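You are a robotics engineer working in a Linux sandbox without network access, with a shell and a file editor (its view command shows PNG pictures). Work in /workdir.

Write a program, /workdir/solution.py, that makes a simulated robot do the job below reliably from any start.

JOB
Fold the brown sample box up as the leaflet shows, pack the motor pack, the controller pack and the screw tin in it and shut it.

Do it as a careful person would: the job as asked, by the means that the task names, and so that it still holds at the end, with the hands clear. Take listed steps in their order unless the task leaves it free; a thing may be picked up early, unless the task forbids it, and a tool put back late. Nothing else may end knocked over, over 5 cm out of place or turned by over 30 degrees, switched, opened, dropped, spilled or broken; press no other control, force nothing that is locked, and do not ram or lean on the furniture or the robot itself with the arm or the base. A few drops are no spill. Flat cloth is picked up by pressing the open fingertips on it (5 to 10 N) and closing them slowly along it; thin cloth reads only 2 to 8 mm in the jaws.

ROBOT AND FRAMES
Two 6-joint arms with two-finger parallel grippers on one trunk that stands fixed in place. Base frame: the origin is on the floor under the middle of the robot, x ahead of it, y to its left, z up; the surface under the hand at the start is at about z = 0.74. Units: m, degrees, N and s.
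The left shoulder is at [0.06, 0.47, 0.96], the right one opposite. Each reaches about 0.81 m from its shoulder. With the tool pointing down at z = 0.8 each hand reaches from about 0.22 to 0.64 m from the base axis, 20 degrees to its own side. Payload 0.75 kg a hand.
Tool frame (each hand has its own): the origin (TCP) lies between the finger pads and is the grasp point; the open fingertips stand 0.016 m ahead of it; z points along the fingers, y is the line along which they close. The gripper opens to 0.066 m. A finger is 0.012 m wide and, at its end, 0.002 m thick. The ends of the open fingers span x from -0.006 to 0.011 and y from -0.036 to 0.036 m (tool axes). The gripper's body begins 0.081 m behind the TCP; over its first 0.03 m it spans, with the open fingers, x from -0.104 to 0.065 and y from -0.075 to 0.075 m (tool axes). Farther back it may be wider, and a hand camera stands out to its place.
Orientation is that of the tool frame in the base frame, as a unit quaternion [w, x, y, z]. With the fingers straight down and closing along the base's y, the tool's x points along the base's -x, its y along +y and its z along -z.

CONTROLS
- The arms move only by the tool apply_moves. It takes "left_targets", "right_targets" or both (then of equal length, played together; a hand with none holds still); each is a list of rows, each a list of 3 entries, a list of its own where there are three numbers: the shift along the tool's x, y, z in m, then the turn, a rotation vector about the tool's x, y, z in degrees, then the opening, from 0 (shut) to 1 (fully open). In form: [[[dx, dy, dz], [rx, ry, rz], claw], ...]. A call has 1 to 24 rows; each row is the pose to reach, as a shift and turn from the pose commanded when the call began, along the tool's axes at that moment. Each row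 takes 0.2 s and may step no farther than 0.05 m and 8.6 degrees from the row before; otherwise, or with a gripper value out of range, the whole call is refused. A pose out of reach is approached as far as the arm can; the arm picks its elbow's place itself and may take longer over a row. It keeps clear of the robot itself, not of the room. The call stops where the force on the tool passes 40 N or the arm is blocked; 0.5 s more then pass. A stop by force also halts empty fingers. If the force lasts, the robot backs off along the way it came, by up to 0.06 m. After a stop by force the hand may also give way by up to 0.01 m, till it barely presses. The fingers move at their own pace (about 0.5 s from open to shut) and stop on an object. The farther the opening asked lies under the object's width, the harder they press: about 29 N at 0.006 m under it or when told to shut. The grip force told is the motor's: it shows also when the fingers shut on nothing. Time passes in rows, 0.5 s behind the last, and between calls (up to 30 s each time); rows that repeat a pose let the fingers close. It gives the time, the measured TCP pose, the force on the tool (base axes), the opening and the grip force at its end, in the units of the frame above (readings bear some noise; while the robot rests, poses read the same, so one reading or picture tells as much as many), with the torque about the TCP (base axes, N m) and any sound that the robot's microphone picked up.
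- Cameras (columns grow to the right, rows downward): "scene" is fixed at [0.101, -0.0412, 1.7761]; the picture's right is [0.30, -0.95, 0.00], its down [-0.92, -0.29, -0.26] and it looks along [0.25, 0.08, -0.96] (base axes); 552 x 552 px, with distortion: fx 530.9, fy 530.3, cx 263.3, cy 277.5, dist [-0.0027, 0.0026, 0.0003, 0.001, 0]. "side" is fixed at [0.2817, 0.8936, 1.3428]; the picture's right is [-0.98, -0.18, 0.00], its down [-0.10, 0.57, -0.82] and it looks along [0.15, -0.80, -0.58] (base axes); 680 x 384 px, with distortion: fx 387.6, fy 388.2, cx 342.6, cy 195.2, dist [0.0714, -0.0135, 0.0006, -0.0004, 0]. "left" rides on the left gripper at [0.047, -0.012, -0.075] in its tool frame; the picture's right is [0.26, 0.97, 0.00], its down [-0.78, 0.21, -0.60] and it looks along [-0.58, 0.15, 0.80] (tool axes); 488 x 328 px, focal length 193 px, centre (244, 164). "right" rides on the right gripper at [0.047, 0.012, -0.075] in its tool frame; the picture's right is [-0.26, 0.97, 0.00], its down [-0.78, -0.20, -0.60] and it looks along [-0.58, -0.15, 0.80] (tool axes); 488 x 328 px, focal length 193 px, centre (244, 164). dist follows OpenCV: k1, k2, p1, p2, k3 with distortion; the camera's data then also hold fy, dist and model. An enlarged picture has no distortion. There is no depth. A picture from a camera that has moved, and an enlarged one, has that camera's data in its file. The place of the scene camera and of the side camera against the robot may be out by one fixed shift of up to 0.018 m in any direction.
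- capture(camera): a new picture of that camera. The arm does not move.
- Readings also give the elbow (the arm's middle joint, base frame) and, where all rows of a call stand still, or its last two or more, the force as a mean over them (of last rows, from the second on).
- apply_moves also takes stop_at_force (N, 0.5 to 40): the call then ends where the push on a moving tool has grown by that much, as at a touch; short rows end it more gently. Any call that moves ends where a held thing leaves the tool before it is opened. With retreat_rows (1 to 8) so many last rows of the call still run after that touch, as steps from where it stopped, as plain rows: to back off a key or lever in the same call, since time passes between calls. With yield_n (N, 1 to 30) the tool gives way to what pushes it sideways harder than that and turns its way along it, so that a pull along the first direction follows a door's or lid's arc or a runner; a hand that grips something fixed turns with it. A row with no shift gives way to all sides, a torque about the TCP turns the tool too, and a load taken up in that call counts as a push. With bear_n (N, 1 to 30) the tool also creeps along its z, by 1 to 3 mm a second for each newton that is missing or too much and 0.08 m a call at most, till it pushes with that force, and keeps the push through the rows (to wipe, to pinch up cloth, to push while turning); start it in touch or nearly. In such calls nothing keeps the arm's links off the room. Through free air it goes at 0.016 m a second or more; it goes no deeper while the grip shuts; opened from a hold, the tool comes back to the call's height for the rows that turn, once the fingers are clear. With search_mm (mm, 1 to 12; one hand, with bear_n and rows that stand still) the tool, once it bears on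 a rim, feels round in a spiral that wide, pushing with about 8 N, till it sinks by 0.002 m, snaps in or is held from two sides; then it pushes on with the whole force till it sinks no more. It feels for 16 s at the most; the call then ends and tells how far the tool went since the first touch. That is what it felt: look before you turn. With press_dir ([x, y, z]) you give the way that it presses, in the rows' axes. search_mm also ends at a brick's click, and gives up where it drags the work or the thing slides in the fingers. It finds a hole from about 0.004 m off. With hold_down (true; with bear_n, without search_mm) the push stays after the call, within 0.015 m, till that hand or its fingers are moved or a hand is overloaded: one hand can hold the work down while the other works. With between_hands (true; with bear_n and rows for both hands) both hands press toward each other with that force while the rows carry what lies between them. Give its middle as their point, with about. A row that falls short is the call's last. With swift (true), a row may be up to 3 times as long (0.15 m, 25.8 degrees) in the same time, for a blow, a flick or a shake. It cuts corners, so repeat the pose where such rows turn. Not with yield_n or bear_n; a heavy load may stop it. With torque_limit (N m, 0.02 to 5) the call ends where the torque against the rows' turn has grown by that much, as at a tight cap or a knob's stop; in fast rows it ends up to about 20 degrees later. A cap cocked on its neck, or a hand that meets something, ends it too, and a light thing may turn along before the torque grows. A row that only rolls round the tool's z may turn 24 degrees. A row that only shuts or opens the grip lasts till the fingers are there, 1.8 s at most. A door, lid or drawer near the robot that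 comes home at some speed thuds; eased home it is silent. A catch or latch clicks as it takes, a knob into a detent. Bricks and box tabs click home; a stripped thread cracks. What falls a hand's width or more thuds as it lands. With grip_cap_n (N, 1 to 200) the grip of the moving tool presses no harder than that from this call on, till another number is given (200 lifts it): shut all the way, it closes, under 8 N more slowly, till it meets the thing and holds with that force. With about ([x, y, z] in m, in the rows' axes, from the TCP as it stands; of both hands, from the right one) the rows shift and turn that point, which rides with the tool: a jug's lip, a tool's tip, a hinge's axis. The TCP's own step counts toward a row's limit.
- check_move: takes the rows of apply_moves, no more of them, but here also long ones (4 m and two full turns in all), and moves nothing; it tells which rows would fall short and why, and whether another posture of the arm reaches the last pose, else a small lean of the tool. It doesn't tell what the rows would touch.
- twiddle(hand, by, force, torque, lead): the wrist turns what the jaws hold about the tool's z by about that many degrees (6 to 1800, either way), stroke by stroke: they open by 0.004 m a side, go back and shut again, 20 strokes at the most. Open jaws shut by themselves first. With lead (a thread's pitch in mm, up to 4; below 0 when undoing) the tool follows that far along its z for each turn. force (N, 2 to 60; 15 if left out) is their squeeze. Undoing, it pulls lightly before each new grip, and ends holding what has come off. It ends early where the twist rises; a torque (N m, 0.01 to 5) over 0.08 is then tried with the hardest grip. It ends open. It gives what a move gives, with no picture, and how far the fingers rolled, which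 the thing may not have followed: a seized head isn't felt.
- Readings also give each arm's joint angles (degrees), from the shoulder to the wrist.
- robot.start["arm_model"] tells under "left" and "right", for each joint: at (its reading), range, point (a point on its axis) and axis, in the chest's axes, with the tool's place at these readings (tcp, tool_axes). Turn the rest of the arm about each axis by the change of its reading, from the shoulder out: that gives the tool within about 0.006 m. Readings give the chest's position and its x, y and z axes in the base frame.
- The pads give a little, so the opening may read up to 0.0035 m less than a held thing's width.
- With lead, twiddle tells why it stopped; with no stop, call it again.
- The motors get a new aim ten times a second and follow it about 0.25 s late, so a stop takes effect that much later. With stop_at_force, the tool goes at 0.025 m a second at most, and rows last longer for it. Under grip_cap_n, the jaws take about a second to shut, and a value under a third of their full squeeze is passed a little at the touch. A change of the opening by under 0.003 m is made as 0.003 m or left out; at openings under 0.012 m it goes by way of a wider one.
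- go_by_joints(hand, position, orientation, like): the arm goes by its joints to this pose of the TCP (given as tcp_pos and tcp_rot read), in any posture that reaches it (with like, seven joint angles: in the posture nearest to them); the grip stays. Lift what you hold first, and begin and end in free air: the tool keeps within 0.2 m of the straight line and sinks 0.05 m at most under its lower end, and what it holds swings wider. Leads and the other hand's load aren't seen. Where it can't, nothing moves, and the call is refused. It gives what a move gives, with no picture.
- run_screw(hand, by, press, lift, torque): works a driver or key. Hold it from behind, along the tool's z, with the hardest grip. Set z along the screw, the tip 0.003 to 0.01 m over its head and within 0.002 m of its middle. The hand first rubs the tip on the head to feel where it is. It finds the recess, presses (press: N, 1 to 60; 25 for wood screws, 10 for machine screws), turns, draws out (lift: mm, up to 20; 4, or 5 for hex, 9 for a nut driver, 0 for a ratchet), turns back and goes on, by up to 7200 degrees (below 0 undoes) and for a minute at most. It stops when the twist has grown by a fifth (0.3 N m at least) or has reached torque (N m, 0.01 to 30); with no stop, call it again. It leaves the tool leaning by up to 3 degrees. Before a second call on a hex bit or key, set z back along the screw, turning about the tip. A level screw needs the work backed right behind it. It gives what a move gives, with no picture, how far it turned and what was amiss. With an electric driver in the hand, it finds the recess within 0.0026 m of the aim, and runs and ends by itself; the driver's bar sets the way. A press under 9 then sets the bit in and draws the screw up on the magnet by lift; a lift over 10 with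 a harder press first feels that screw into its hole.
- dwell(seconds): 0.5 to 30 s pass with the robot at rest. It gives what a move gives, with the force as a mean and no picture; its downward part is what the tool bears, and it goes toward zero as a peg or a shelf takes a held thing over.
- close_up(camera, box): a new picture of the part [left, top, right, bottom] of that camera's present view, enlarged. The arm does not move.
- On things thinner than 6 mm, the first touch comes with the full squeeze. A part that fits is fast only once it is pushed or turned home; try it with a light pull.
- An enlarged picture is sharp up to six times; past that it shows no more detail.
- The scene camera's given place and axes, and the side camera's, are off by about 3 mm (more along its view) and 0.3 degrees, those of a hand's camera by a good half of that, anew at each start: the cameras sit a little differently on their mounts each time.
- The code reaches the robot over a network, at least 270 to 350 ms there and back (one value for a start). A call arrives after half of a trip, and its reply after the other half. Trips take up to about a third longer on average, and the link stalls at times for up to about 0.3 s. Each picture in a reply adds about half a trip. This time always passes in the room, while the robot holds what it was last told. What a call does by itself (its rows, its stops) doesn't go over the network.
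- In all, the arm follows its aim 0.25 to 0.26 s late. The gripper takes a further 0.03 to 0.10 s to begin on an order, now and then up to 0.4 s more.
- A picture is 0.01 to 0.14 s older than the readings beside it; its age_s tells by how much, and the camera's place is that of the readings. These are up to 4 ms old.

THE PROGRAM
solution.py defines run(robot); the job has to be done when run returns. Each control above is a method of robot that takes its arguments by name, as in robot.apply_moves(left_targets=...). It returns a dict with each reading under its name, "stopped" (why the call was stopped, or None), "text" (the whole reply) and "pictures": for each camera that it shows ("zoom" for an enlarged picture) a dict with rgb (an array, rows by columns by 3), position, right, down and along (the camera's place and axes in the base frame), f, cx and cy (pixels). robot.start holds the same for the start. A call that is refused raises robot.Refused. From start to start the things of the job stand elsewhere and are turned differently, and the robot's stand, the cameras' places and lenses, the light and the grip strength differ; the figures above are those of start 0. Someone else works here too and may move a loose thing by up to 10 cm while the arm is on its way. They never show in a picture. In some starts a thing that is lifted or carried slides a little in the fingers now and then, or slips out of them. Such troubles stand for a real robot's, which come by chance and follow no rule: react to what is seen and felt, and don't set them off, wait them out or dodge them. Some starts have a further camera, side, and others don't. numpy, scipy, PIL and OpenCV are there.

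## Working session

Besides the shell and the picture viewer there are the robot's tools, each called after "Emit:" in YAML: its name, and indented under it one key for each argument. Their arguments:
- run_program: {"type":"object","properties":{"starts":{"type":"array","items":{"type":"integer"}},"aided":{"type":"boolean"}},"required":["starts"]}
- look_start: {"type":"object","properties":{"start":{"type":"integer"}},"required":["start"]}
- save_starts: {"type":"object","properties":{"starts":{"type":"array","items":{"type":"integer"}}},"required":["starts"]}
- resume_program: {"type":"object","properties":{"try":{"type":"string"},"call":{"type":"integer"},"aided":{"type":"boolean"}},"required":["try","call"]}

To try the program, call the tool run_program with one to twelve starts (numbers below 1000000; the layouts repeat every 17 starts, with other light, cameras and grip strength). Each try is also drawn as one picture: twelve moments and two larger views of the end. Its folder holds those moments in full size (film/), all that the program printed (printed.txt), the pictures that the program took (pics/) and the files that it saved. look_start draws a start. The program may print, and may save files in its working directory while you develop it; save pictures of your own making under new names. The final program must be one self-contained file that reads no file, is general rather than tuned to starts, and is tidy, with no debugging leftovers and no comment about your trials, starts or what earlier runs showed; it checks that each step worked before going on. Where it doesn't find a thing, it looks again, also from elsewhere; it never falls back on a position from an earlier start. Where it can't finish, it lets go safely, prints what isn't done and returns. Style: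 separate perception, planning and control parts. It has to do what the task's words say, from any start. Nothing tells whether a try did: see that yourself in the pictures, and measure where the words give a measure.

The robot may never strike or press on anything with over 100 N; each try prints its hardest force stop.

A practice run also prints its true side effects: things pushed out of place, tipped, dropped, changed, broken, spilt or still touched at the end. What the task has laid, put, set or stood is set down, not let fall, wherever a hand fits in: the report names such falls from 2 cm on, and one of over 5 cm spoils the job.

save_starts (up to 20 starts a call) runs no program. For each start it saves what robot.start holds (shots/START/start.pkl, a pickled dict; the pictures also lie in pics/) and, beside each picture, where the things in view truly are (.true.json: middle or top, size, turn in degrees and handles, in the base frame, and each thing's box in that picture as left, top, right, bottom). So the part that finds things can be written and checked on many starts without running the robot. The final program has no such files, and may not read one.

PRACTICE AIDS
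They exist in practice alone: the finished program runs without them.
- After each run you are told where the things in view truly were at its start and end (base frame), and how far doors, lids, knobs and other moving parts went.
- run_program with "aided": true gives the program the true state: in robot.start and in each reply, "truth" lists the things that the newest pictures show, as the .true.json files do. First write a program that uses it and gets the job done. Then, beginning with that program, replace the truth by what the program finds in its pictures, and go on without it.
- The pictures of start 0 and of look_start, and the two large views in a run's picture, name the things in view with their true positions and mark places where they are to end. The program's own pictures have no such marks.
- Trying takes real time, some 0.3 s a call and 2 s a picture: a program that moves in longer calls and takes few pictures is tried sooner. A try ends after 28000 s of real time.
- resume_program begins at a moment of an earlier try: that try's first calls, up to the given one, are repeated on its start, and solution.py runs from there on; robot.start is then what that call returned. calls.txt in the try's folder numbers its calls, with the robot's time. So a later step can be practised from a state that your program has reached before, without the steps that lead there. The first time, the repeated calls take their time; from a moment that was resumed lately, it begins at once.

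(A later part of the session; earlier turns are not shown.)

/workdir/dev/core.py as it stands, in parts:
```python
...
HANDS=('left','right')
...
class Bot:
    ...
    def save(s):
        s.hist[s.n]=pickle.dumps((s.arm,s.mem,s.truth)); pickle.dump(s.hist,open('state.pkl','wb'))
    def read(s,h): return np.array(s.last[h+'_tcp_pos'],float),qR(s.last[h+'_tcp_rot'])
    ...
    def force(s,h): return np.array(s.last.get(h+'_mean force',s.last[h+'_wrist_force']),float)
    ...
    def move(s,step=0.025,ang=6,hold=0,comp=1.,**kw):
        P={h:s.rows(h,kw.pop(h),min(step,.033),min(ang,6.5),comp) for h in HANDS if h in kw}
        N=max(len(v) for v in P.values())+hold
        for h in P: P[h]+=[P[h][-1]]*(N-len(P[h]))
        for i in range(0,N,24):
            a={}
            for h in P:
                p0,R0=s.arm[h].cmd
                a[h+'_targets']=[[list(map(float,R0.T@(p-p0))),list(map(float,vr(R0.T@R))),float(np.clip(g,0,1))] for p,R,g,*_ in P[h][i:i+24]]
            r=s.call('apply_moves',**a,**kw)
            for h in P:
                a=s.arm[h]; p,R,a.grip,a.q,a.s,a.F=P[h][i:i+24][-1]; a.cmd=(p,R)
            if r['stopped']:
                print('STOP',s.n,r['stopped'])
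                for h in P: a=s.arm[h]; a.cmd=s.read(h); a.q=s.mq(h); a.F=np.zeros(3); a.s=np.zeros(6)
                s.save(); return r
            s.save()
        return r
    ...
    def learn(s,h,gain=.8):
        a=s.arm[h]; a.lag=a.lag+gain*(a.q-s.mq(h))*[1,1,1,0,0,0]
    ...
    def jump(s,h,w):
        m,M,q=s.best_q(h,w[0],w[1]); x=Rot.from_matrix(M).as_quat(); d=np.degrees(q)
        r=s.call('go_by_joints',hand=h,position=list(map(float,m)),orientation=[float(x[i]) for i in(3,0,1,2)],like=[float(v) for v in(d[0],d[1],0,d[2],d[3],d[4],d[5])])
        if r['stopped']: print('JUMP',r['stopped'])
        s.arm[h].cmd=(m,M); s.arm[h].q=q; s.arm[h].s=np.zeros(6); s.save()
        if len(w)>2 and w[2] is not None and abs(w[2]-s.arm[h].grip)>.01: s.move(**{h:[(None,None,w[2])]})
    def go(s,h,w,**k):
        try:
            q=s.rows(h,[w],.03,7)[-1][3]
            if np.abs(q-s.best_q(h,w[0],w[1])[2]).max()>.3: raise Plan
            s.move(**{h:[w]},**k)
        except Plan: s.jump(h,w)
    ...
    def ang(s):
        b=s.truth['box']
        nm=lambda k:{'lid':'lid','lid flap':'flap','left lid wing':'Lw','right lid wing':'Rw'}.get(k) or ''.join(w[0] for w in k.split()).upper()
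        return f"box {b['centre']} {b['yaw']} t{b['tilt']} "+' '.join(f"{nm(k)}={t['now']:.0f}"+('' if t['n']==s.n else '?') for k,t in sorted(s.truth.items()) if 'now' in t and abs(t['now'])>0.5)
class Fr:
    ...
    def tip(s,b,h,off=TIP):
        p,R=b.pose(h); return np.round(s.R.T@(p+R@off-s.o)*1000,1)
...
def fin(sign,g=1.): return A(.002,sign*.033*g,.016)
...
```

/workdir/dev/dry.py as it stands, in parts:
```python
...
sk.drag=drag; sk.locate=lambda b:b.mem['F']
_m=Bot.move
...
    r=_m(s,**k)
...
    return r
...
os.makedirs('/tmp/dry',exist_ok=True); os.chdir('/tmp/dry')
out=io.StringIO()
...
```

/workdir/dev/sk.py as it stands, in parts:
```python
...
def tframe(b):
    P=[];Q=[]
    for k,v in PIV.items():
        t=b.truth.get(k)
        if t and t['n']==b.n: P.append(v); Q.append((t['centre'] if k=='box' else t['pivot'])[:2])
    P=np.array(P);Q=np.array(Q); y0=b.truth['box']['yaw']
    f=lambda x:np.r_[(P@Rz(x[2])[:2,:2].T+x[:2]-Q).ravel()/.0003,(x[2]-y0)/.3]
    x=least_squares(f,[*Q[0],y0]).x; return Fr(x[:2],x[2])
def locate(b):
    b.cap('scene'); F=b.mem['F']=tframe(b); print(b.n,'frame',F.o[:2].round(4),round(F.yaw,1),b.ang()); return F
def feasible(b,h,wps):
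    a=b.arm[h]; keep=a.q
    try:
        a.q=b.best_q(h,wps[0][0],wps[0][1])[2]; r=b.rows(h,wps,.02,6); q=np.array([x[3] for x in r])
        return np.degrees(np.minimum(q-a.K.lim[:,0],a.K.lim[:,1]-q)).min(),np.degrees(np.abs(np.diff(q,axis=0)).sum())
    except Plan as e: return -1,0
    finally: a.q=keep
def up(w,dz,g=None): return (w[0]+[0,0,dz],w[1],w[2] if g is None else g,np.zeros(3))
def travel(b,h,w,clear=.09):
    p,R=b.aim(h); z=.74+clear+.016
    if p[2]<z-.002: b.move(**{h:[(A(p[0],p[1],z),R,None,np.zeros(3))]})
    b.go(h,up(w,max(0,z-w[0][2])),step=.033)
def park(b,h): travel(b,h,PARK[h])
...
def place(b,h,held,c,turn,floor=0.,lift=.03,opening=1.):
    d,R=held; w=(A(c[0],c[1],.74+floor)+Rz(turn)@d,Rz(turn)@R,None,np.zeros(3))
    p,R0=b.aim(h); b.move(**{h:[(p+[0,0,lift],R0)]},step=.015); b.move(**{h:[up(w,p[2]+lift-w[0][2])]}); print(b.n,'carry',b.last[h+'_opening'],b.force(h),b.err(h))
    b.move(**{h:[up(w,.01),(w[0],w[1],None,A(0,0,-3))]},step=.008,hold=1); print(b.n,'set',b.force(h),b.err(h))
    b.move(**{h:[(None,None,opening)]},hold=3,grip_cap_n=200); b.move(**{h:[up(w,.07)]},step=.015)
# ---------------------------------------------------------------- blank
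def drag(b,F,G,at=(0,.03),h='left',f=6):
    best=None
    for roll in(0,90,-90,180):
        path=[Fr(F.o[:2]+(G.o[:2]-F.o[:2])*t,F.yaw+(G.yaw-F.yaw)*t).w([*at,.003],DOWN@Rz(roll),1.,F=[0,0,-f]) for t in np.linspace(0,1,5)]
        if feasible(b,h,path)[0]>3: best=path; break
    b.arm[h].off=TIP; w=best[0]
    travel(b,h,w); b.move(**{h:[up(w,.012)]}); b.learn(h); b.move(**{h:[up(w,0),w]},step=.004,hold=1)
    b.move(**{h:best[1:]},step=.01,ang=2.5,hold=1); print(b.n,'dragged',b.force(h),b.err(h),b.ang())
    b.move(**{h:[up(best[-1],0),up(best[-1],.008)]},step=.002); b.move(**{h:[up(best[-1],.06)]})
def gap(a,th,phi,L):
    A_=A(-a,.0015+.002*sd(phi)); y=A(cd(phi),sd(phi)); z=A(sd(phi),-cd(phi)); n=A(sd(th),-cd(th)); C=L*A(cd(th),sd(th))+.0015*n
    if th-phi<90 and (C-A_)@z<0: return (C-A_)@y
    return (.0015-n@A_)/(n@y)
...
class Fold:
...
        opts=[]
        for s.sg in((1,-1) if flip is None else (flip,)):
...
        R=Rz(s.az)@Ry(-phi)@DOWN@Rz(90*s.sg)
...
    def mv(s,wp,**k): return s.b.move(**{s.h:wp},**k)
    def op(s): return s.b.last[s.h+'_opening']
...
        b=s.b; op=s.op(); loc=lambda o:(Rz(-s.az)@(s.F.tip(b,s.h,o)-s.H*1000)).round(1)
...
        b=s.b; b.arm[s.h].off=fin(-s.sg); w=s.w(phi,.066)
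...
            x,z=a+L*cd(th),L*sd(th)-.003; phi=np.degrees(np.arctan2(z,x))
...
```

Emit:
resume_program:
  try: "021_start0"
  call: 66
  aided: true

```text
start 0: the program ran to its end; ended at 174 s after 17 calls; force stops 0; side effects: sample box is still touched; sample box left side is still touched; picture: runs/022_start0/film.png
truly, at the start (base frame, m): brown sample box middle [0.382, 0.159, 0.741], turned 25.0 degrees; motor pack middle [0.466, -0.169, 0.751], turned -46.0 degrees; brown sample box inside top [0.381, 0.16, 0.743], turned 25.0 degrees; controller pack middle [0.306, -0.26, 0.75], turned -6.0 degrees; screw tin middle [0.634, -0.077, 0.75], turned 50.0 degrees; brown sample box left front ear middle [0.32, 0.017, 0.741], turned to -0.0 degrees (shut 90.0, open 0.0); brown sample box left side middle [0.276, 0.11, 0.741], turned to 0.0 degrees (shut 90.0, open 0.0); brown sample box front wall middle [0.424, 0.067, 0.741], turned to -0.0 degrees (shut 90.0, open 0.0); brown sample box wall top middle [0.436, 0.041, 0.741], turned to -0.0 degrees (shut 90.0, open 0.0); brown sample box inner wall middle [0.448, 0.016, 0.741], turned to -0.0 degrees (shut 90.0, open 0.0); brown sample box left back ear middle [0.234, 0.201, 0.741], turned to 0.0 degrees (shut 90.0, open 0.0); brown sample box back wall middle [0.339, 0.25, 0.741], turned to -0.0 degrees (shut 90.0, open 0.0); brown sample box right front ear middle [0.53, 0.114, 0.741], turned to -0.0 degrees (shut 90.0, open 0.0); brown sample box right side middle [0.487, 0.207, 0.741], turned to 0.0 degrees (shut 90.0, open 0.0); brown sample box right back ear middle [0.445, 0.299, 0.741], turned to 0.0 degrees (shut 90.0, open 0.0); brown sample box left lid wing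 middle [0.202, 0.296, 0.741], turned to 0.0 degrees (shut 90.0, open 0.0)
truly, at the end (base frame, m): brown sample box middle [0.392, 0.106, 0.741], turned 21.0 degrees; motor pack middle [0.52, -0.263, 0.751], turned -90.0 degrees; brown sample box inside top [0.391, 0.108, 0.743], turned 21.0 degrees; controller pack middle [0.306, -0.26, 0.75], turned -6.0 degrees; screw tin middle [0.634, -0.077, 0.75], turned 50.0 degrees; brown sample box left side middle [0.286, 0.066, 0.754], turned to 30.2 degrees (shut 90.0, open 0.0); brown sample box left back ear middle [0.25, 0.16, 0.754], turned to 0.1 degrees (shut 90.0, open 0.0); brown sample box left front ear middle [0.323, -0.03, 0.754], turned to 0.1 degrees (shut 90.0, open 0.0); brown sample box back wall middle [0.355, 0.201, 0.741], turned to 0.0 degrees (shut 90.0, open 0.0); brown sample box front wall middle [0.428, 0.012, 0.742], turned to 0.1 degrees (shut 90.0, open 0.0); brown sample box left lid wing middle [0.221, 0.256, 0.742], turned to 0.0 degrees (shut 90.0, open 0.0); brown sample box wall top middle [0.438, -0.014, 0.742], turned to -0.0 degrees (shut 90.0, open 0.0); brown sample box lid middle [0.321, 0.291, 0.742], turned to -0.0 degrees (shut 90.0, open 0.0); brown sample box inner wall middle [0.448, -0.04, 0.742], turned to -0.0 degrees (shut 90.0, open 0.0); brown sample box right side middle [0.496, 0.147, 0.755], turned to 34.4 degrees (shut 90.0, open 0.0); brown sample box right back ear middle [0.46, 0.24, 0.755], turned to 0.1 degrees (shut 90.0, open 0.0)
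truly, parts that move: brown sample box left front ear turns from 90 (shut) to 0 (open) degrees: -0 at the start, -0 to 0.1 on the way, 0.1 at the end; brown sample box left side turns from 90 (shut) to 0 (open) degrees: 0 at the start, 0 to 30.2 on the way, 30.2 at the end; brown sample box front wall turns from 90 (shut) to 0 (open) degrees: -0 at the start, -0 to 0.1 on the way, 0.1 at the end; brown sample box wall top turns from 90 (shut) to 0 (open) degrees: -0 at the start, -0 to -0 on the way, -0 at the end; brown sample box inner wall turns from 90 (shut) to 0 (open) degrees: -0 at the start, -0 to -0 on the way, -0 at the end; brown sample box left back ear turns from 90 (shut) to 0 (open) degrees: 0 at the start, 0 to 0.1 on the way, 0.1 at the end; brown sample box back wall turns from 90 (shut) to 0 (open) degrees: -0 at the start, -0 to -0 on the way, 0 at the end; brown sample box right front ear turns from 90 (shut) to 0 (open) degrees: -0 at the start, -0 to -0 on the way, 0 at the end
fold options [((-1, 0), 1), ((np.float64(15.802554204364194), np.float64(214.22433235425473)), -1)]
70 down A [-12.6   0.2   3. ] B [53.3  0.3  2.7] op 0.0659 0.0 [-2.  1. 19.] box [0.394, 0.108, 0.741] 21.0 t0 RS=34
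71 -1.5 A [-12.9  -0.1   2.8] B [53.  -0.1  1.2] op 0.0659 0.0 [-1. -0. 18.] box [0.394, 0.108, 0.741] 21.0 t0 RS=34
72 -3 A [-12.6   0.3   3. ] B [53.2  0.4  0. ] op 0.0659 0.1 [-0.  0. 21.] box [0.394, 0.108, 0.742] 21.0 t0 RS=34
73 -4.5 A [-12.7   0.4   4.4] B [53.1  0.4 -0.2] op 0.0659 0.2 [-1.  2. 24.] box [0.394, 0.108, 0.742] 21.0 t0 RS=34
74 -6 A [-12.6   0.2   6.2] B [53.   0.2 -0.2] op 0.0659 0.1 [-1.  1. 26.] box [0.394, 0.108, 0.742] 21.0 t0 RS=34
75 -4.5 A [-12.6  -0.2   4.8] B [53.1  0.1 -0.1] op 0.0659 0.0 [-2.  3. 13.] box [0.394, 0.108, 0.742] 21.0 t0 RS=34
76 -3.5 A [-12.6   0.2   3.9] B [53.2  0.3  0.2] op 0.0659 0.1 [0. 0. 7.] box [0.394, 0.108, 0.742] 21.0 t0 RS=34
77 press A [-12.7  -0.1   3.4] B [53.2  0.3  0. ] op 0.0659 0.2 [-1.  1. 18.] box [0.394, 0.108, 0.742] 21.0 t0 RS=34
78 pinch A [-6.1  0.3  2.7] B [52.6  0.2 -0.2] op 0.0588 4.1 [-3. -1. 19.] box [0.392, 0.106, 0.741] 21.0 t0 RS=34
80 4 A [-6.1  0.3  2.6] B [47.5  0.1  2.2] op 0.0536 7.9 [-2. -1. 18.] box [0.392, 0.106, 0.741] 21.0 t0 LS=2 RS=34
81 10 A [-6.1  0.2  2.9] B [47.  -0.1  7.1] op 0.0533 7.0 [-3.  0. 25.] box [0.392, 0.106, 0.741] 21.0 t0 LS=8 RS=34
82 20 A [-6.4  0.3  3.3] B [45.3  0.  14.9] op 0.0529 5.9 [-4.  2. 25.] box [0.392, 0.106, 0.741] 21.0 t0 LS=17 RS=34
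83 35 A [-6.3  0.3  3.6] B [41.   0.  25.7] op 0.0522 6.2 [-4.  2. 24.] box [0.392, 0.106, 0.741] 21.0 t0 LS=30 RS=34
```

```bash
cd /workdir; python3 - <<'E'
s=open('dev/sk.py').read()
i=s.index('class Fold:')
s=s[:i]+'''def rest(th): return max(0,.66*(th-14))
class Fold:
    def __init__(s,b,h,F,hinge,az,L,flip=None,roll=44):
        s.b,s.h,s.F,s.H,s.az,s.L,s.roll=b,h,F,A(*hinge,0),az,L,roll; s.a=.015; s.phi=0
        opts=[]
        for s.sg in((1,-1) if flip is None else (flip,)):
            opts.append((feasible(b,h,[up(s.w(-3,.066),.09),s.w(-3,.066),s.w(roll,.05),s.w(roll,.01)]),s.sg))
        s.sg=max(opts,key=lambda o:min(o[0][0],15)-o[0][1]*.01)[1]; print('fold flip',s.sg,[round(o[0][0]) for o in opts])
    def w(s,phi,op,claw=None,f=0):
        R=Rz(s.az)@Ry(-phi)@DOWN@Rz(90*s.sg)
        return s.F.w(s.H+Rz(s.az)@A(-s.a,0,.003+.002*max(0,sd(phi))),R,(op if claw is None else claw)/.066,A(.002,-s.sg*op/2,.016),F=[0,0,-f])
    def mv(s,wp,**k): return s.b.move(**{s.h:wp},**k)
    def op(s): return s.b.last[s.h+'_opening']
    def st(s,*t):
        b=s.b; op=s.op(); loc=lambda o:(Rz(-s.az)@(s.F.tip(b,s.h,o)-s.H*1000)).round(1)
        print(b.n,*[round(x,4) if isinstance(x,float) else x for x in t],'A',loc(A(.002,-s.sg*op/2,.016)),'Bz',loc(A(.002,s.sg*op/2,.016))[2],'op',op,b.last[s.h+'_grasp_force'],b.force(s.h).round(),b.ang())
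    def hover(s,phi):
        b=s.b; b.arm[s.h].off=fin(-s.sg); w=s.w(phi,.066)
        travel(b,s.h,w); s.mv([up(w,.008)],step=.02); b.learn(s.h)
    def press(s,phi,f):
        w=s.w(phi,.066); s.mv([up(w,.005),w,s.w(phi,.066,f=f)],step=.004); s.phi=phi
    def release(s,f=8):
        op=s.op(); n=max(1,int((.066-op)/.008))
        wp=[s.w(s.phi*(1-max(0,(i/n-.4)/.6)*.6 if op<.03 else 1),op+(.066-op)*i/n,f=f) for i in range(1,n+1)]
        s.mv(wp+[s.w(0,.066,f=f),s.w(0,.066),up(s.w(0,.066),.005)],ang=6.5,step=.004,grip_cap_n=200); s.phi=0; s.st('released')
    def angle(s):
        th=np.arange(s.phi,170,.5); return th[np.argmin([abs(gap(s.a,t,s.phi,s.L)-s.op()-.0008) for t in th])]
    def shift(s,a):
        """the anchor truly stands a from the hinge: move the hinge estimate, not the hand"""
        s.H=s.H+Rz(s.az)@A(a-s.a,0,0); s.a=a
    def lift(s,f=20):
        L=s.L; s.a=.066-L-.0055; s.hover(-1.7); s.press(-1.7,f); claw=s.a+L-.015
        s.mv([s.w(-1.7,s.a+L-.001,claw,f)],hold=5,grip_cap_n=6); s.st('pinch')
        s.shift(s.op()+.0008-L); a=s.a; wp=[s.w(-2.5,s.op(),claw,f),s.w(-3.2,s.op(),claw,f),s.w(-3.2,s.op(),claw,f)]
        for th in np.r_[np.arange(.3,4,.7),np.arange(4.5,10,1.4),np.arange(11,90,2.8)]:
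            x,z=a+L*cd(th),L*sd(th)-.003; phi=np.degrees(np.arctan2(z,x))
            if phi>s.roll or th-phi>24: break
            d=np.hypot(x,z)-.001; wp.append(s.w(phi,d,claw,f)); s.phi,top=phi,th
        s.mv(wp,ang=3.2); ok=s.op()>d-.004; s.st('lift',top,d,a,ok); s.release()
        return rest(top) if ok else 0
    def turn(s,th0,goal,f=18):
        L=s.L; s.a=min(.028,.066-L*cd(th0)-.0075); a=s.a; s.press(0,f)
        hh=L*sd(th0)-.003; path=[]
        for th in np.arange(th0,130,4.):
            x,z=a+L*cd(th),L*sd(th)-.003
            if x*x+z*z<hh*hh+1e-4: break
            op=np.sqrt(x*x+z*z-hh*hh); phi=np.degrees(np.arctan2(z,x)-np.arctan2(hh,op))
            if phi>s.roll or th-phi>58: break
            path.append((phi,op,th))
        path=path or [(0,gap(a,th0,0,L),th0)]; claw=path[-1][1]-.003
        s.mv([s.w(0,path[0][1],claw,f)]*4+[s.w(p,o,claw,f) for p,o,t in path],ang=4,grip_cap_n=5); s.phi=path[-1][0]; s.st('turn',a,path[-1][2],s.angle())
        op=s.op(); roll=min(s.roll+3,max(s.phi,goal-100)); end=gap(a,goal,roll,L); wp=[]; p0=s.phi
        for th in np.arange(s.angle(),goal+.1,.5):
            phi=np.clip(th-65,p0,roll); d=gap(a,th,phi,L)
            if op-d>=.0031 and d-end>.002 or th>goal-.4: op=d; wp+=[s.w(phi,op,f=f)]; s.phi=phi
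            elif phi-s.phi>4: wp+=[s.w(phi,op,f=f)]; s.phi=phi
        s.mv(wp,ang=5,hold=2,grip_cap_n=8); th=s.angle(); s.st('over',end,th); s.release()
        return th
    def fold(s,goal):
        th=s.lift()
        if th:
            for _ in range(3):
                top=s.turn(th,goal); th=max(th,rest(top))
                if top>goal-6: break
        s.mv([up(s.w(0,.066),.075)])
'''
s=s.replace("at=(0,.03),h='left',f=12","at=(0,.03),h='left',f=6")
open('dev/sk.py','w').write(s)
E
cat > solution.py <<'E'
import sys; sys.path.insert(0,'/workdir/dev')
from sk import *
def run(robot):
    b=Bot(robot,('021_start0',50)); F=b.mem['F']
    Fold(b,'left',F,(.0915,.02),0,.0493).fold(135); F=locate(b)
    Fold(b,'left',F,(-.0915,.02),180,.0493).fold(135); F=locate(b)
E
python3 - <<'E'
s=open('/workdir/dev/dry.py').read()
s=s.replace("os.makedirs(","""_m=Bot.move
def move(s,**k):
    r=_m(s,**k)
    for h in HANDS: s.last[h+'_opening']=s.arm[h].grip*.066+(.013 if k.get('grip_cap_n')==6 or k.get('ang')==3.2 else 0)
    return r
Bot.move=move
os.makedirs(""")
open('/workdir/dev/dry.py','w').write(s)
E
python3 dev/dry.py 0 -v | cut -c1-60
```

```text
fold flip 1 [26, -1]
55 pinch A [-10.7   0.    3. ] Bz 1.2 op 0.0585 0.0 [-1.  0.
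57 lift 53.0 0.0528 0.01 True A [-12.1   0.    2.4] Bz 42.0 
58 released A [-10.   0.   8.] Bz 8.0 op 0.066 0.0 [-1.  0. 
60 turn 0.0141 81.74 87.7782 A [-13.    0.    5.4] Bz 35.8 o
61 over 0.0094 133.2782 A [-14.1   0.    4.4] Bz 10.9 op 0.0
62 released A [-14.1   0.    8. ] Bz 8.0 op 0.066 0.0 [-1.  
fold flip -1 [-1, 23]
68 pinch A [-10.7  -0.    3. ] Bz 1.2 op 0.0585 0.0 [-1.  0.
70 lift 53.0 0.0528 0.01 True A [-12.1  -0.    2.4] Bz 42.0 
71 released A [-10.  -0.   8.] Bz 8.0 op 0.066 0.0 [-1.  0. 
73 turn 0.0141 81.74 87.7782 A [-13.   -0.    5.4] Bz 35.8 o
74 over 0.0094 133.2782 A [-14.1  -0.    4.4] Bz 10.9 op 0.0
75 released A [-14.1  -0.    8. ] Bz 8.0 op 0.066 0.0 [-1.  
dry ok
```

Emit:
resume_program:
  try: "021_start0"
  call: 50
  aided: true

```text
start 0: the program ran to its end; ended at 187 s after 32 calls; force stops 1, the hardest at 48 N; side effects: none; picture: runs/023_start0/film.png
truly, at the start (base frame, m): brown sample box middle [0.382, 0.159, 0.741], turned 25.0 degrees; motor pack middle [0.466, -0.169, 0.751], turned -46.0 degrees; brown sample box inside top [0.381, 0.16, 0.743], turned 25.0 degrees; controller pack middle [0.306, -0.26, 0.75], turned -6.0 degrees; screw tin middle [0.634, -0.077, 0.75], turned 50.0 degrees; brown sample box left front ear middle [0.32, 0.017, 0.741], turned to -0.0 degrees (shut 90.0, open 0.0); brown sample box left side middle [0.276, 0.11, 0.741], turned to 0.0 degrees (shut 90.0, open 0.0); brown sample box front wall middle [0.424, 0.067, 0.741], turned to -0.0 degrees (shut 90.0, open 0.0); brown sample box wall top middle [0.436, 0.041, 0.741], turned to -0.0 degrees (shut 90.0, open 0.0); brown sample box inner wall middle [0.448, 0.016, 0.741], turned to -0.0 degrees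 (shut 90.0, open 0.0); brown sample box left back ear middle [0.234, 0.201, 0.741], turned to 0.0 degrees (shut 90.0, open 0.0); brown sample box back wall middle [0.339, 0.25, 0.741], turned to -0.0 degrees (shut 90.0, open 0.0); brown sample box right front ear middle [0.53, 0.114, 0.741], turned to -0.0 degrees (shut 90.0, open 0.0); brown sample box right side middle [0.487, 0.207, 0.741], turned to 0.0 degrees (shut 90.0, open 0.0); brown sample box right back ear middle [0.445, 0.299, 0.741], turned to 0.0 degrees (shut 90.0, open 0.0); brown sample box left lid wing middle [0.202, 0.296, 0.741], turned to 0.0 degrees (shut 90.0, open 0.0)
truly, at the end (base frame, m): brown sample box middle [0.373, 0.097, 0.742], turned 23.0 degrees; motor pack middle [0.52, -0.263, 0.751], turned -90.0 degrees; brown sample box inside top [0.372, 0.099, 0.743], turned 23.0 degrees; controller pack middle [0.306, -0.26, 0.75], turned -6.0 degrees; screw tin middle [0.634, -0.077, 0.75], turned 50.0 degrees; brown sample box left side middle [0.266, 0.051, 0.742], turned to 1.1 degrees (shut 90.0, open 0.0); brown sample box left back ear middle [0.226, 0.144, 0.742], turned to 0.3 degrees (shut 90.0, open 0.0); brown sample box left front ear middle [0.307, -0.043, 0.742], turned to 0.0 degrees (shut 90.0, open 0.0); brown sample box back wall middle [0.333, 0.19, 0.742], turned to 0.0 degrees (shut 90.0, open 0.0); brown sample box front wall middle [0.413, 0.004, 0.742], turned to 0.0 degrees (shut 90.0, open 0.0); brown sample box left lid wing middle [0.196, 0.239, 0.742], turned to 0.0 degrees (shut 90.0, open 0.0); brown sample box wall top middle [0.424, -0.021, 0.742], turned to 0.0 degrees (shut 90.0, open 0.0); brown sample box inner wall middle [0.435, -0.047, 0.742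], turned to 0.0 degrees (shut 90.0, open 0.0); brown sample box lid middle [0.294, 0.278, 0.742], turned to -0.0 degrees (shut 90.0, open 0.0); brown sample box right side middle [0.473, 0.141, 0.758], turned to 42.8 degrees (shut 90.0, open 0.0); brown sample box right back ear middle [0.431, 0.232, 0.761], turned to 7.6 degrees (shut 90.0, open 0.0)
truly, parts that move: brown sample box left front ear turns from 90 (shut) to 0 (open) degrees: -0 at the start, -0 to -0 on the way, 0 at the end; brown sample box left side turns from 90 (shut) to 0 (open) degrees: 0 at the start, 0 to 1.1 on the way, 1.1 at the end; brown sample box front wall turns from 90 (shut) to 0 (open) degrees: -0 at the start, -0 to -0 on the way, 0 at the end; brown sample box wall top turns from 90 (shut) to 0 (open) degrees: -0 at the start, -0 to -0 on the way, 0 at the end; brown sample box inner wall turns from 90 (shut) to 0 (open) degrees: -0 at the start, -0 to -0 on the way, 0 at the end; brown sample box left back ear turns from 90 (shut) to 0 (open) degrees: 0 at the start, 0 to 0.3 on the way, 0.3 at the end; brown sample box back wall turns from 90 (shut) to 0 (open) degrees: -0 at the start, -0 to 0.3 on the way, 0 at the end; brown sample box right front ear turns from 90 (shut) to 0 (open) degrees: -0 at the start, -0 to -0 on the way, 0 at the end
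fold flip 1 [26, -1]
55 pinch A [-8.4  2.4  3.3] Bz 1.8 op 0.0492 7.5 [ 2. -1. 19.] box [0.39, 0.109, 0.742] 20.0 t0 
57 lift 44.6 0.0468 0.0007 True A [1.8 3.6 3.9] Bz 34.7 op 0.0466 5.5 [-0. -0. 28.] box [0.391, 0.108, 0.741] 22.0 t0 RBE=26 RS=38
58 released A [ 2.  -0.6  9.9] Bz 9.9 op 0.0659 0.1 [ 2. -2. -3.] box [0.391, 0.108, 0.742] 22.0 t0 RBE=8 RS=14
60 turn 0.0122 72.196 69.9173 A [-9.6  2.4  4.1] Bz 38.2 op 0.0507 3.0 [ 2. -0. 24.] box [0.389, 0.108, 0.741] 22.0 t0 RBE=8 RS=65
61 over 0.0081 72.9173 A [-8.4  2.9  4.1] Bz 38.6 op 0.0496 5.8 [ 5.  5. 34.] box [0.389, 0.108, 0.742] 22.0 t0 RBE=8 RS=66
STOP 62 stopped in row 2 (left hand): the force on the tool passed its limit at 48 N (the readings are from after the stop); the commanded pose is now the measured one
62 released A [-7.3  3.6  5.6] Bz 35.5 op 0.0429 28.5 [-2.  0.  4.] box [0.381, 0.105, 0.741] 22.0 t0 RBE=10 RS=58
64 turn 0.0201 90.8854 96.4561 A [-17.7   3.6   3.7] Bz 24.5 op 0.0381 0.1 [ 1. -1. 18.] box [0.376, 0.105, 0.741] 22.0 t0 RBE=10 RS=72
65 over 0.0141 101.5 A [-16.1   3.4   4.1] Bz 24.6 op 0.0352 8.1 [ 5.  2. 22.] box [0.375, 0.104, 0.741] 23.0 t0 RBE=10 RS=74
STOP 66 stopped in row 2 (left hand): the held thing left the tool; the commanded pose is now the measured one
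66 released A [-17.8   3.5   4.1] Bz 21.4 op 0.03 0.8 [-0. -0.  3.] box [0.374, 0.104, 0.741] 23.0 t0 RBE=8 RS=83
/workdir/dev/sk.py:55: RuntimeWarning: divide by zero encountered in scalar divide
  return (.0015-n@A_)/(n@y)
68 turn 0.028 57.75 61.0 A [-28.7  -0.9   3.4] Bz 3.6 op 0.0525 0.0 [ 6. -3.  8.] box [0.366, 0.101, 0.741] 23.0 t0 RBE=8 RS=43
69 over 0.0197 100.5 A [-25.5   1.5   4. ] Bz 28.9 op 0.0425 5.0 [ 5.  2. 22.] box [0.365, 0.101, 0.742] 23.0 t0 RBE=8 RS=58
70 released A [-26.3  -5.3  16.4] Bz 16.9 op 0.0659 0.0 [ 1. -1. -2.] box [0.363, 0.099, 0.742] 23.0 t0 RBE=8 RS=43
72 frame [0.363  0.0988] 23.1 box [0.363, 0.099, 0.742] 23.0 t0 RBE=8 RS=43
fold flip -1 [-1, 20]
77 pinch A [-10.5   0.8   2.9] Bz 0.6 op 0.0585 4.6 [-2.  1. 13.] box [0.363, 0.099, 0.741] 23.0 t0 RBE=8 RS=43
79 lift 53.0 0.0528 0.01 False A [-7.1  1.   4.6] Bz 33.8 op 0.0437 0.0 [-5.  6. 10.] box [0.367, 0.099, 0.741] 23.0 t0 LS=1 RBE=8 RS=43
80 released A [-12.4   9.8  20.4] Bz 19.7 op 0.0659 0.0 [ 2. -1. -2.] box [0.373, 0.097, 0.742] 23.0 t0 LS=1 RBE=8 RS=43
82 frame [0.3728 0.097 ] 23.3 box [0.373, 0.097, 0.742] 23.0 t0 LS=1 RBE=8 RS=43
```

```bash
cd /workdir; python3 - <<'E'
s=open('dev/sk.py').read()
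s=s.replace("F=b.mem['F']=tframe(b);","F=b.mem['F']=tframe(b); b.save();")
s=s.replace("ang=6.5,step=.004,grip_cap_n=200)","ang=6.5,step=.004)").replace("hold=3,grip_cap_n=200)","hold=3)")
s=s.replace("    b.go(h,up(w,max(0,z-w[0][2])),step=.033)","    w=up(w,max(0,z-w[0][2]))\n    if getattr(b.arm[h],'dirty',0): b.arm[h].dirty=0; b.jump(h,w)\n    else: b.go(h,w,step=.033)")
s=s.replace("th=np.arange(s.phi,170,.5)","th=np.arange(s.phi+1,170,.5)")
open('dev/sk.py','w').write(s)
s=open('dev/core.py').read()
s=s.replace("a.F=np.zeros(3); a.s=np.zeros(6)\n","a.F=np.zeros(3); a.s=np.zeros(6); a.dirty=1\n")
open('dev/core.py','w').write(s)
E
cat > solution.py <<'E'
import sys; sys.path.insert(0,'/workdir/dev')
from sk import *
def run(robot):
    b=Bot(robot,('021_start0',50)); F=b.mem['F']=Fr((.3904,.109),20.3)
    Fold(b,'left',F,(.0915,.02),0,.0493).fold(135); print(b.last.get('text','')[:900]); F=locate(b)
    Fold(b,'left',F,(-.0915,.02),180,.0493).fold(135); F=locate(b)
E
python3 dev/dry.py 0
```

```text
dry ok
```

Emit:
resume_program:
  try: "021_start0"
  call: 50
  aided: true

```text
start 0: the program ran to its end; ended at 179 s after 28 calls; force stops 1, the hardest at 47 N; side effects: none; picture: runs/024_start0/film.png
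truly, at the start (base frame, m): brown sample box middle [0.382, 0.159, 0.741], turned 25.0 degrees; motor pack middle [0.466, -0.169, 0.751], turned -46.0 degrees; brown sample box inside top [0.381, 0.16, 0.743], turned 25.0 degrees; controller pack middle [0.306, -0.26, 0.75], turned -6.0 degrees; screw tin middle [0.634, -0.077, 0.75], turned 50.0 degrees; brown sample box left front ear middle [0.32, 0.017, 0.741], turned to -0.0 degrees (shut 90.0, open 0.0); brown sample box left side middle [0.276, 0.11, 0.741], turned to 0.0 degrees (shut 90.0, open 0.0); brown sample box front wall middle [0.424, 0.067, 0.741], turned to -0.0 degrees (shut 90.0, open 0.0); brown sample box wall top middle [0.436, 0.041, 0.741], turned to -0.0 degrees (shut 90.0, open 0.0); brown sample box inner wall middle [0.448, 0.016, 0.741], turned to -0.0 degrees (shut 90.0, open 0.0); brown sample box left back ear middle [0.234, 0.201, 0.741], turned to 0.0 degrees (shut 90.0, open 0.0); brown sample box back wall middle [0.339, 0.25, 0.741], turned to -0.0 degrees (shut 90.0, open 0.0); brown sample box right front ear middle [0.53, 0.114, 0.741], turned to -0.0 degrees (shut 90.0, open 0.0); brown sample box right side middle [0.487, 0.207, 0.741], turned to 0.0 degrees (shut 90.0, open 0.0); brown sample box right back ear middle [0.445, 0.299, 0.741], turned to 0.0 degrees (shut 90.0, open 0.0); brown sample box left lid wing middle [0.202, 0.296, 0.741], turned to 0.0 degrees (shut 90.0, open 0.0)
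truly, at the end (base frame, m): brown sample box middle [0.411, 0.115, 0.742], turned 20.0 degrees; motor pack middle [0.52, -0.263, 0.751], turned -90.0 degrees; brown sample box inside top [0.411, 0.117, 0.743], turned 20.0 degrees; controller pack middle [0.306, -0.26, 0.75], turned -6.0 degrees; screw tin middle [0.634, -0.077, 0.75], turned 50.0 degrees; brown sample box left side middle [0.313, 0.079, 0.762], turned to 55.7 degrees (shut 90.0, open 0.0); brown sample box left back ear middle [0.278, 0.173, 0.762], turned to 0.1 degrees (shut 90.0, open 0.0); brown sample box left front ear middle [0.349, -0.017, 0.762], turned to 0.0 degrees (shut 90.0, open 0.0); brown sample box back wall middle [0.376, 0.21, 0.742], turned to -0.0 degrees (shut 90.0, open 0.0); brown sample box front wall middle [0.447, 0.02, 0.742], turned to 0.1 degrees (shut 90.0, open 0.0); brown sample box wall top middle [0.457, -0.006, 0.742], turned to -0.0 degrees (shut 90.0, open 0.0); brown sample box left lid wing middle [0.242, 0.266, 0.742], turned to 0.4 degrees (shut 90.0, open 0.0); brown sample box inner wall middle [0.466, -0.031, 0.742], turned to -0.0 degrees (shut 90.0, open 0.0); brown sample box lid middle [0.342, 0.3, 0.742], turned to 0.0 degrees (shut 90.0, open 0.0); brown sample box right side middle [0.52, 0.156, 0.743], turned to 2.5 degrees (shut 90.0, open 0.0); brown sample box right back ear middle [0.485, 0.25, 0.743], turned to -0.0 degrees (shut 90.0, open 0.0)
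truly, parts that move: brown sample box left front ear turns from 90 (shut) to 0 (open) degrees: -0 at the start, -0 to -0 on the way, 0 at the end; brown sample box left side turns from 90 (shut) to 0 (open) degrees: 0 at the start, 0 to 109.2 on the way, 55.7 at the end; brown sample box front wall turns from 90 (shut) to 0 (open) degrees: -0 at the start, -0 to 0.1 on the way, 0.1 at the end; brown sample box wall top turns from 90 (shut) to 0 (open) degrees: -0 at the start, -0 to -0 on the way, -0 at the end; brown sample box inner wall turns from 90 (shut) to 0 (open) degrees: -0 at the start, -0 to -0 on the way, -0 at the end; brown sample box left back ear turns from 90 (shut) to 0 (open) degrees: 0 at the start, 0 to 0.1 on the way, 0.1 at the end; brown sample box back wall turns from 90 (shut) to 0 (open) degrees: -0 at the start, -0 to 0.1 on the way, -0 at the end; brown sample box right front ear turns from 90 (shut) to 0 (open) degrees: -0 at the start, -0 to -0 on the way, 0 at the end
3.4  3.9] Bz 33.8 op 0.0444 0.1 [ 0. -3. 24.] box [0.39, 0.109, 0.741] 21.0 t0 RS=2
58 released A [-8.6  1.   8.7] Bz 8.6 op 0.0655 0.1 [ 0. -1. -3.] box [0.39, 0.109, 0.742] 21.0 t0 RS=2
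clock: 123.6
left_tcp_pos: [0.4908, 0.1692, 0.8341]
left_tcp_rot: [-0.008, 0.55, 0.835, -0.014]
left_wrist_force: [-0.5, 0.8, -2.3]
left_wrist_torque: [-0.01, 0.0, -0.04]
left_opening: 0.0655
left_grasp_force: 0.0
left_joint angles: [34.3, 42.9, 0.0, 67.8, 1.7, 70.3, -33.0]
left_elbow: [0.2652, 0.3299, 1.139]
right_tcp_pos: [0.3213, -0.3033, 0.9997]
right_tcp_rot: [0.016, 0.008, 1.0, -0.016]
right_wrist_force: [0.4, 1.4, -0.8]
right_wrist_torque: [-0.01, -0.04, 0.02]
right_opening: 0.0655
right_grasp_force: 0.0
right_joint angles: [34.2, -8.4, 0.0, 111.1, -2.6, 76.7, 35.7]
right_elbow: [0.0732, -0.461, 1.2651]
left joints allow a turn about the tool's z of: [140.0, -200.0]
chest position: [0.0, -0.0001, 0.9601]
chest axes: [[1.0, 0.0, 0.0], [0.0, 1.0, 0.0], [0.0, 0.0, 1.0]]
60 frame [0.3898 0.1092] 20.6 box [0.39, 0.109, 0.742] 21.0 t0 RS=2
fold flip -1 [-1, 18]
65 pinch A [-9.5 -3.8  2.6] Bz 0.9 op 0.0566 8.1 [-5.  5. 32.] box [0.39, 0.109, 0.741] 21.0 t0 RS=2
67 lift 53.0 0.0514 0.0081 True A [-6.7 -3.1  4.3] Bz 40.5 op 0.0518 5.7 [-8.  8. 31.] box [0.39, 0.109, 0.741] 21.0 t0 LS=54 RS=2
STOP 68 stopped in row 2 (left hand): the force on the tool passed its limit at 47 N (the readings are from after the stop); the commanded pose is now the measured one
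68 released A [-6.7 -3.2  4.2] Bz 47.6 op 0.0611 0.1 [-3.  1.  5.] box [0.39, 0.109, 0.741] 21.0 t0 LS=23 RS=2
STOP 70 stopped in row 19 (left hand): the held thing left the tool; the commanded pose is now the measured one
70 turn 0.0141 81.74 87.7782 A [-4.4  2.4  4.7] Bz 35.5 op 0.044 0.1 [0. 1. 5.] box [0.397, 0.107, 0.741] 21.0 t0 LS=65 RS=2
71 over 0.0094 88.7782 A [-7.3  5.5  4.7] Bz 35.2 op 0.0433 6.0 [-15.   7.  33.] box [0.401, 0.107, 0.741] 21.0 t0 LS=64 RS=2
72 released A [-17.6   3.4  13.9] Bz 13.1 op 0.0659 0.1 [ 2. -2. -2.] box [0.409, 0.113, 0.742] 21.0 t0 LS=38 RS=2
74 turn 0.0264 65.3536 71.5048 A [-28.6   2.8   3.2] Bz 9.6 op 0.0488 0.8 [ 1. -1. 13.] box [0.407, 0.113, 0.741] 21.0 t0 LS=47 RS=2
75 over 0.0186 134.0 A [-26.4   2.6   4.5] Bz 14.8 op 0.0181 0.1 [-3.  1. 17.] box [0.407, 0.113, 0.741] 21.0 t0 LS=109 RS=2
76 released A [-30.7   5.   15.6] Bz 14.6 op 0.0659 0.1 [ 2. -4. -3.] box [0.411, 0.115, 0.742] 20.0 t0 LS=56 RS=2
78 frame [0.4114 0.1152] 20.4 box [0.411, 0.115, 0.742] 20.0 t0 LS=56 RS=2
```

```bash
cd /workdir; head -5 runs/024_start0/printed.txt; tail -32 runs/024_start0/calls.txt | head -12
```

```text
fold flip 1 [19, -1]
55 pinch A [-9.4  2.4  3.6] Bz 2.0 op 0.0588 3.8 [ 5. -2. 18.] box [0.39, 0.109, 0.741] 20.0 t0 
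57 lift 53.0 0.053 0.0103 False A [-8.3  3.4  3.9] Bz 33.8 op 0.0444 0.1 [ 0. -3. 24.] box [0.39, 0.109, 0.741] 21.0 t0 RS=2
58 released A [-8.6  1.   8.7] Bz 8.6 op 0.0655 0.1 [ 0. -1. -3.] box [0.39, 0.109, 0.742] 21.0 t0 RS=2
clock: 123.6
47 94.7 s apply_moves
48 96.9 s apply_moves
49 98.4 s apply_moves
50 98.7 s capture
51 100.4 s apply_moves
52 104.2 s apply_moves
53 105.9 s apply_moves
54 108.4 s apply_moves
55 110.4 s apply_moves
56 116.2 s apply_moves
57 118.0 s apply_moves
58 122.1 s apply_moves
```

```bash
cd /workdir; ls; ls dev runs; cat solution.py; wc -l dev/*.py
```

```text
dev
pics
runs
shots
solution.py
start0
tools_truth.py
v
dev:
__pycache__
core.py
dry.py
kin.py
lib.py
mont.py
outline.py
sk.py
vis.py

runs:
002_start9
003_start9
004_start9
005_start7
005_start9
006_start0
007_start0
007_start9
008_start0
009_start0
010_start0
011_start0
012_start0
013_start0
014_start0
015_start0
016_start0
017_start0
018_start0
019_start0
020_start0
021_start0
022_start0
023_start0
024_start0
import sys; sys.path.insert(0,'/workdir/dev')
from sk import *
def run(robot):
    b=Bot(robot,('021_start0',50)); F=b.mem['F']=Fr((.3904,.109),20.3)
    Fold(b,'left',F,(.0915,.02),0,.0493).fold(135); print(b.last.get('text','')[:900]); F=locate(b)
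    Fold(b,'left',F,(-.0915,.02),180,.0493).fold(135); F=locate(b)
  169 dev/core.py
   32 dev/dry.py
   25 dev/kin.py
  104 dev/lib.py
   22 dev/mont.py
   49 dev/outline.py
  122 dev/sk.py
   16 dev/vis.py
  539 total
```

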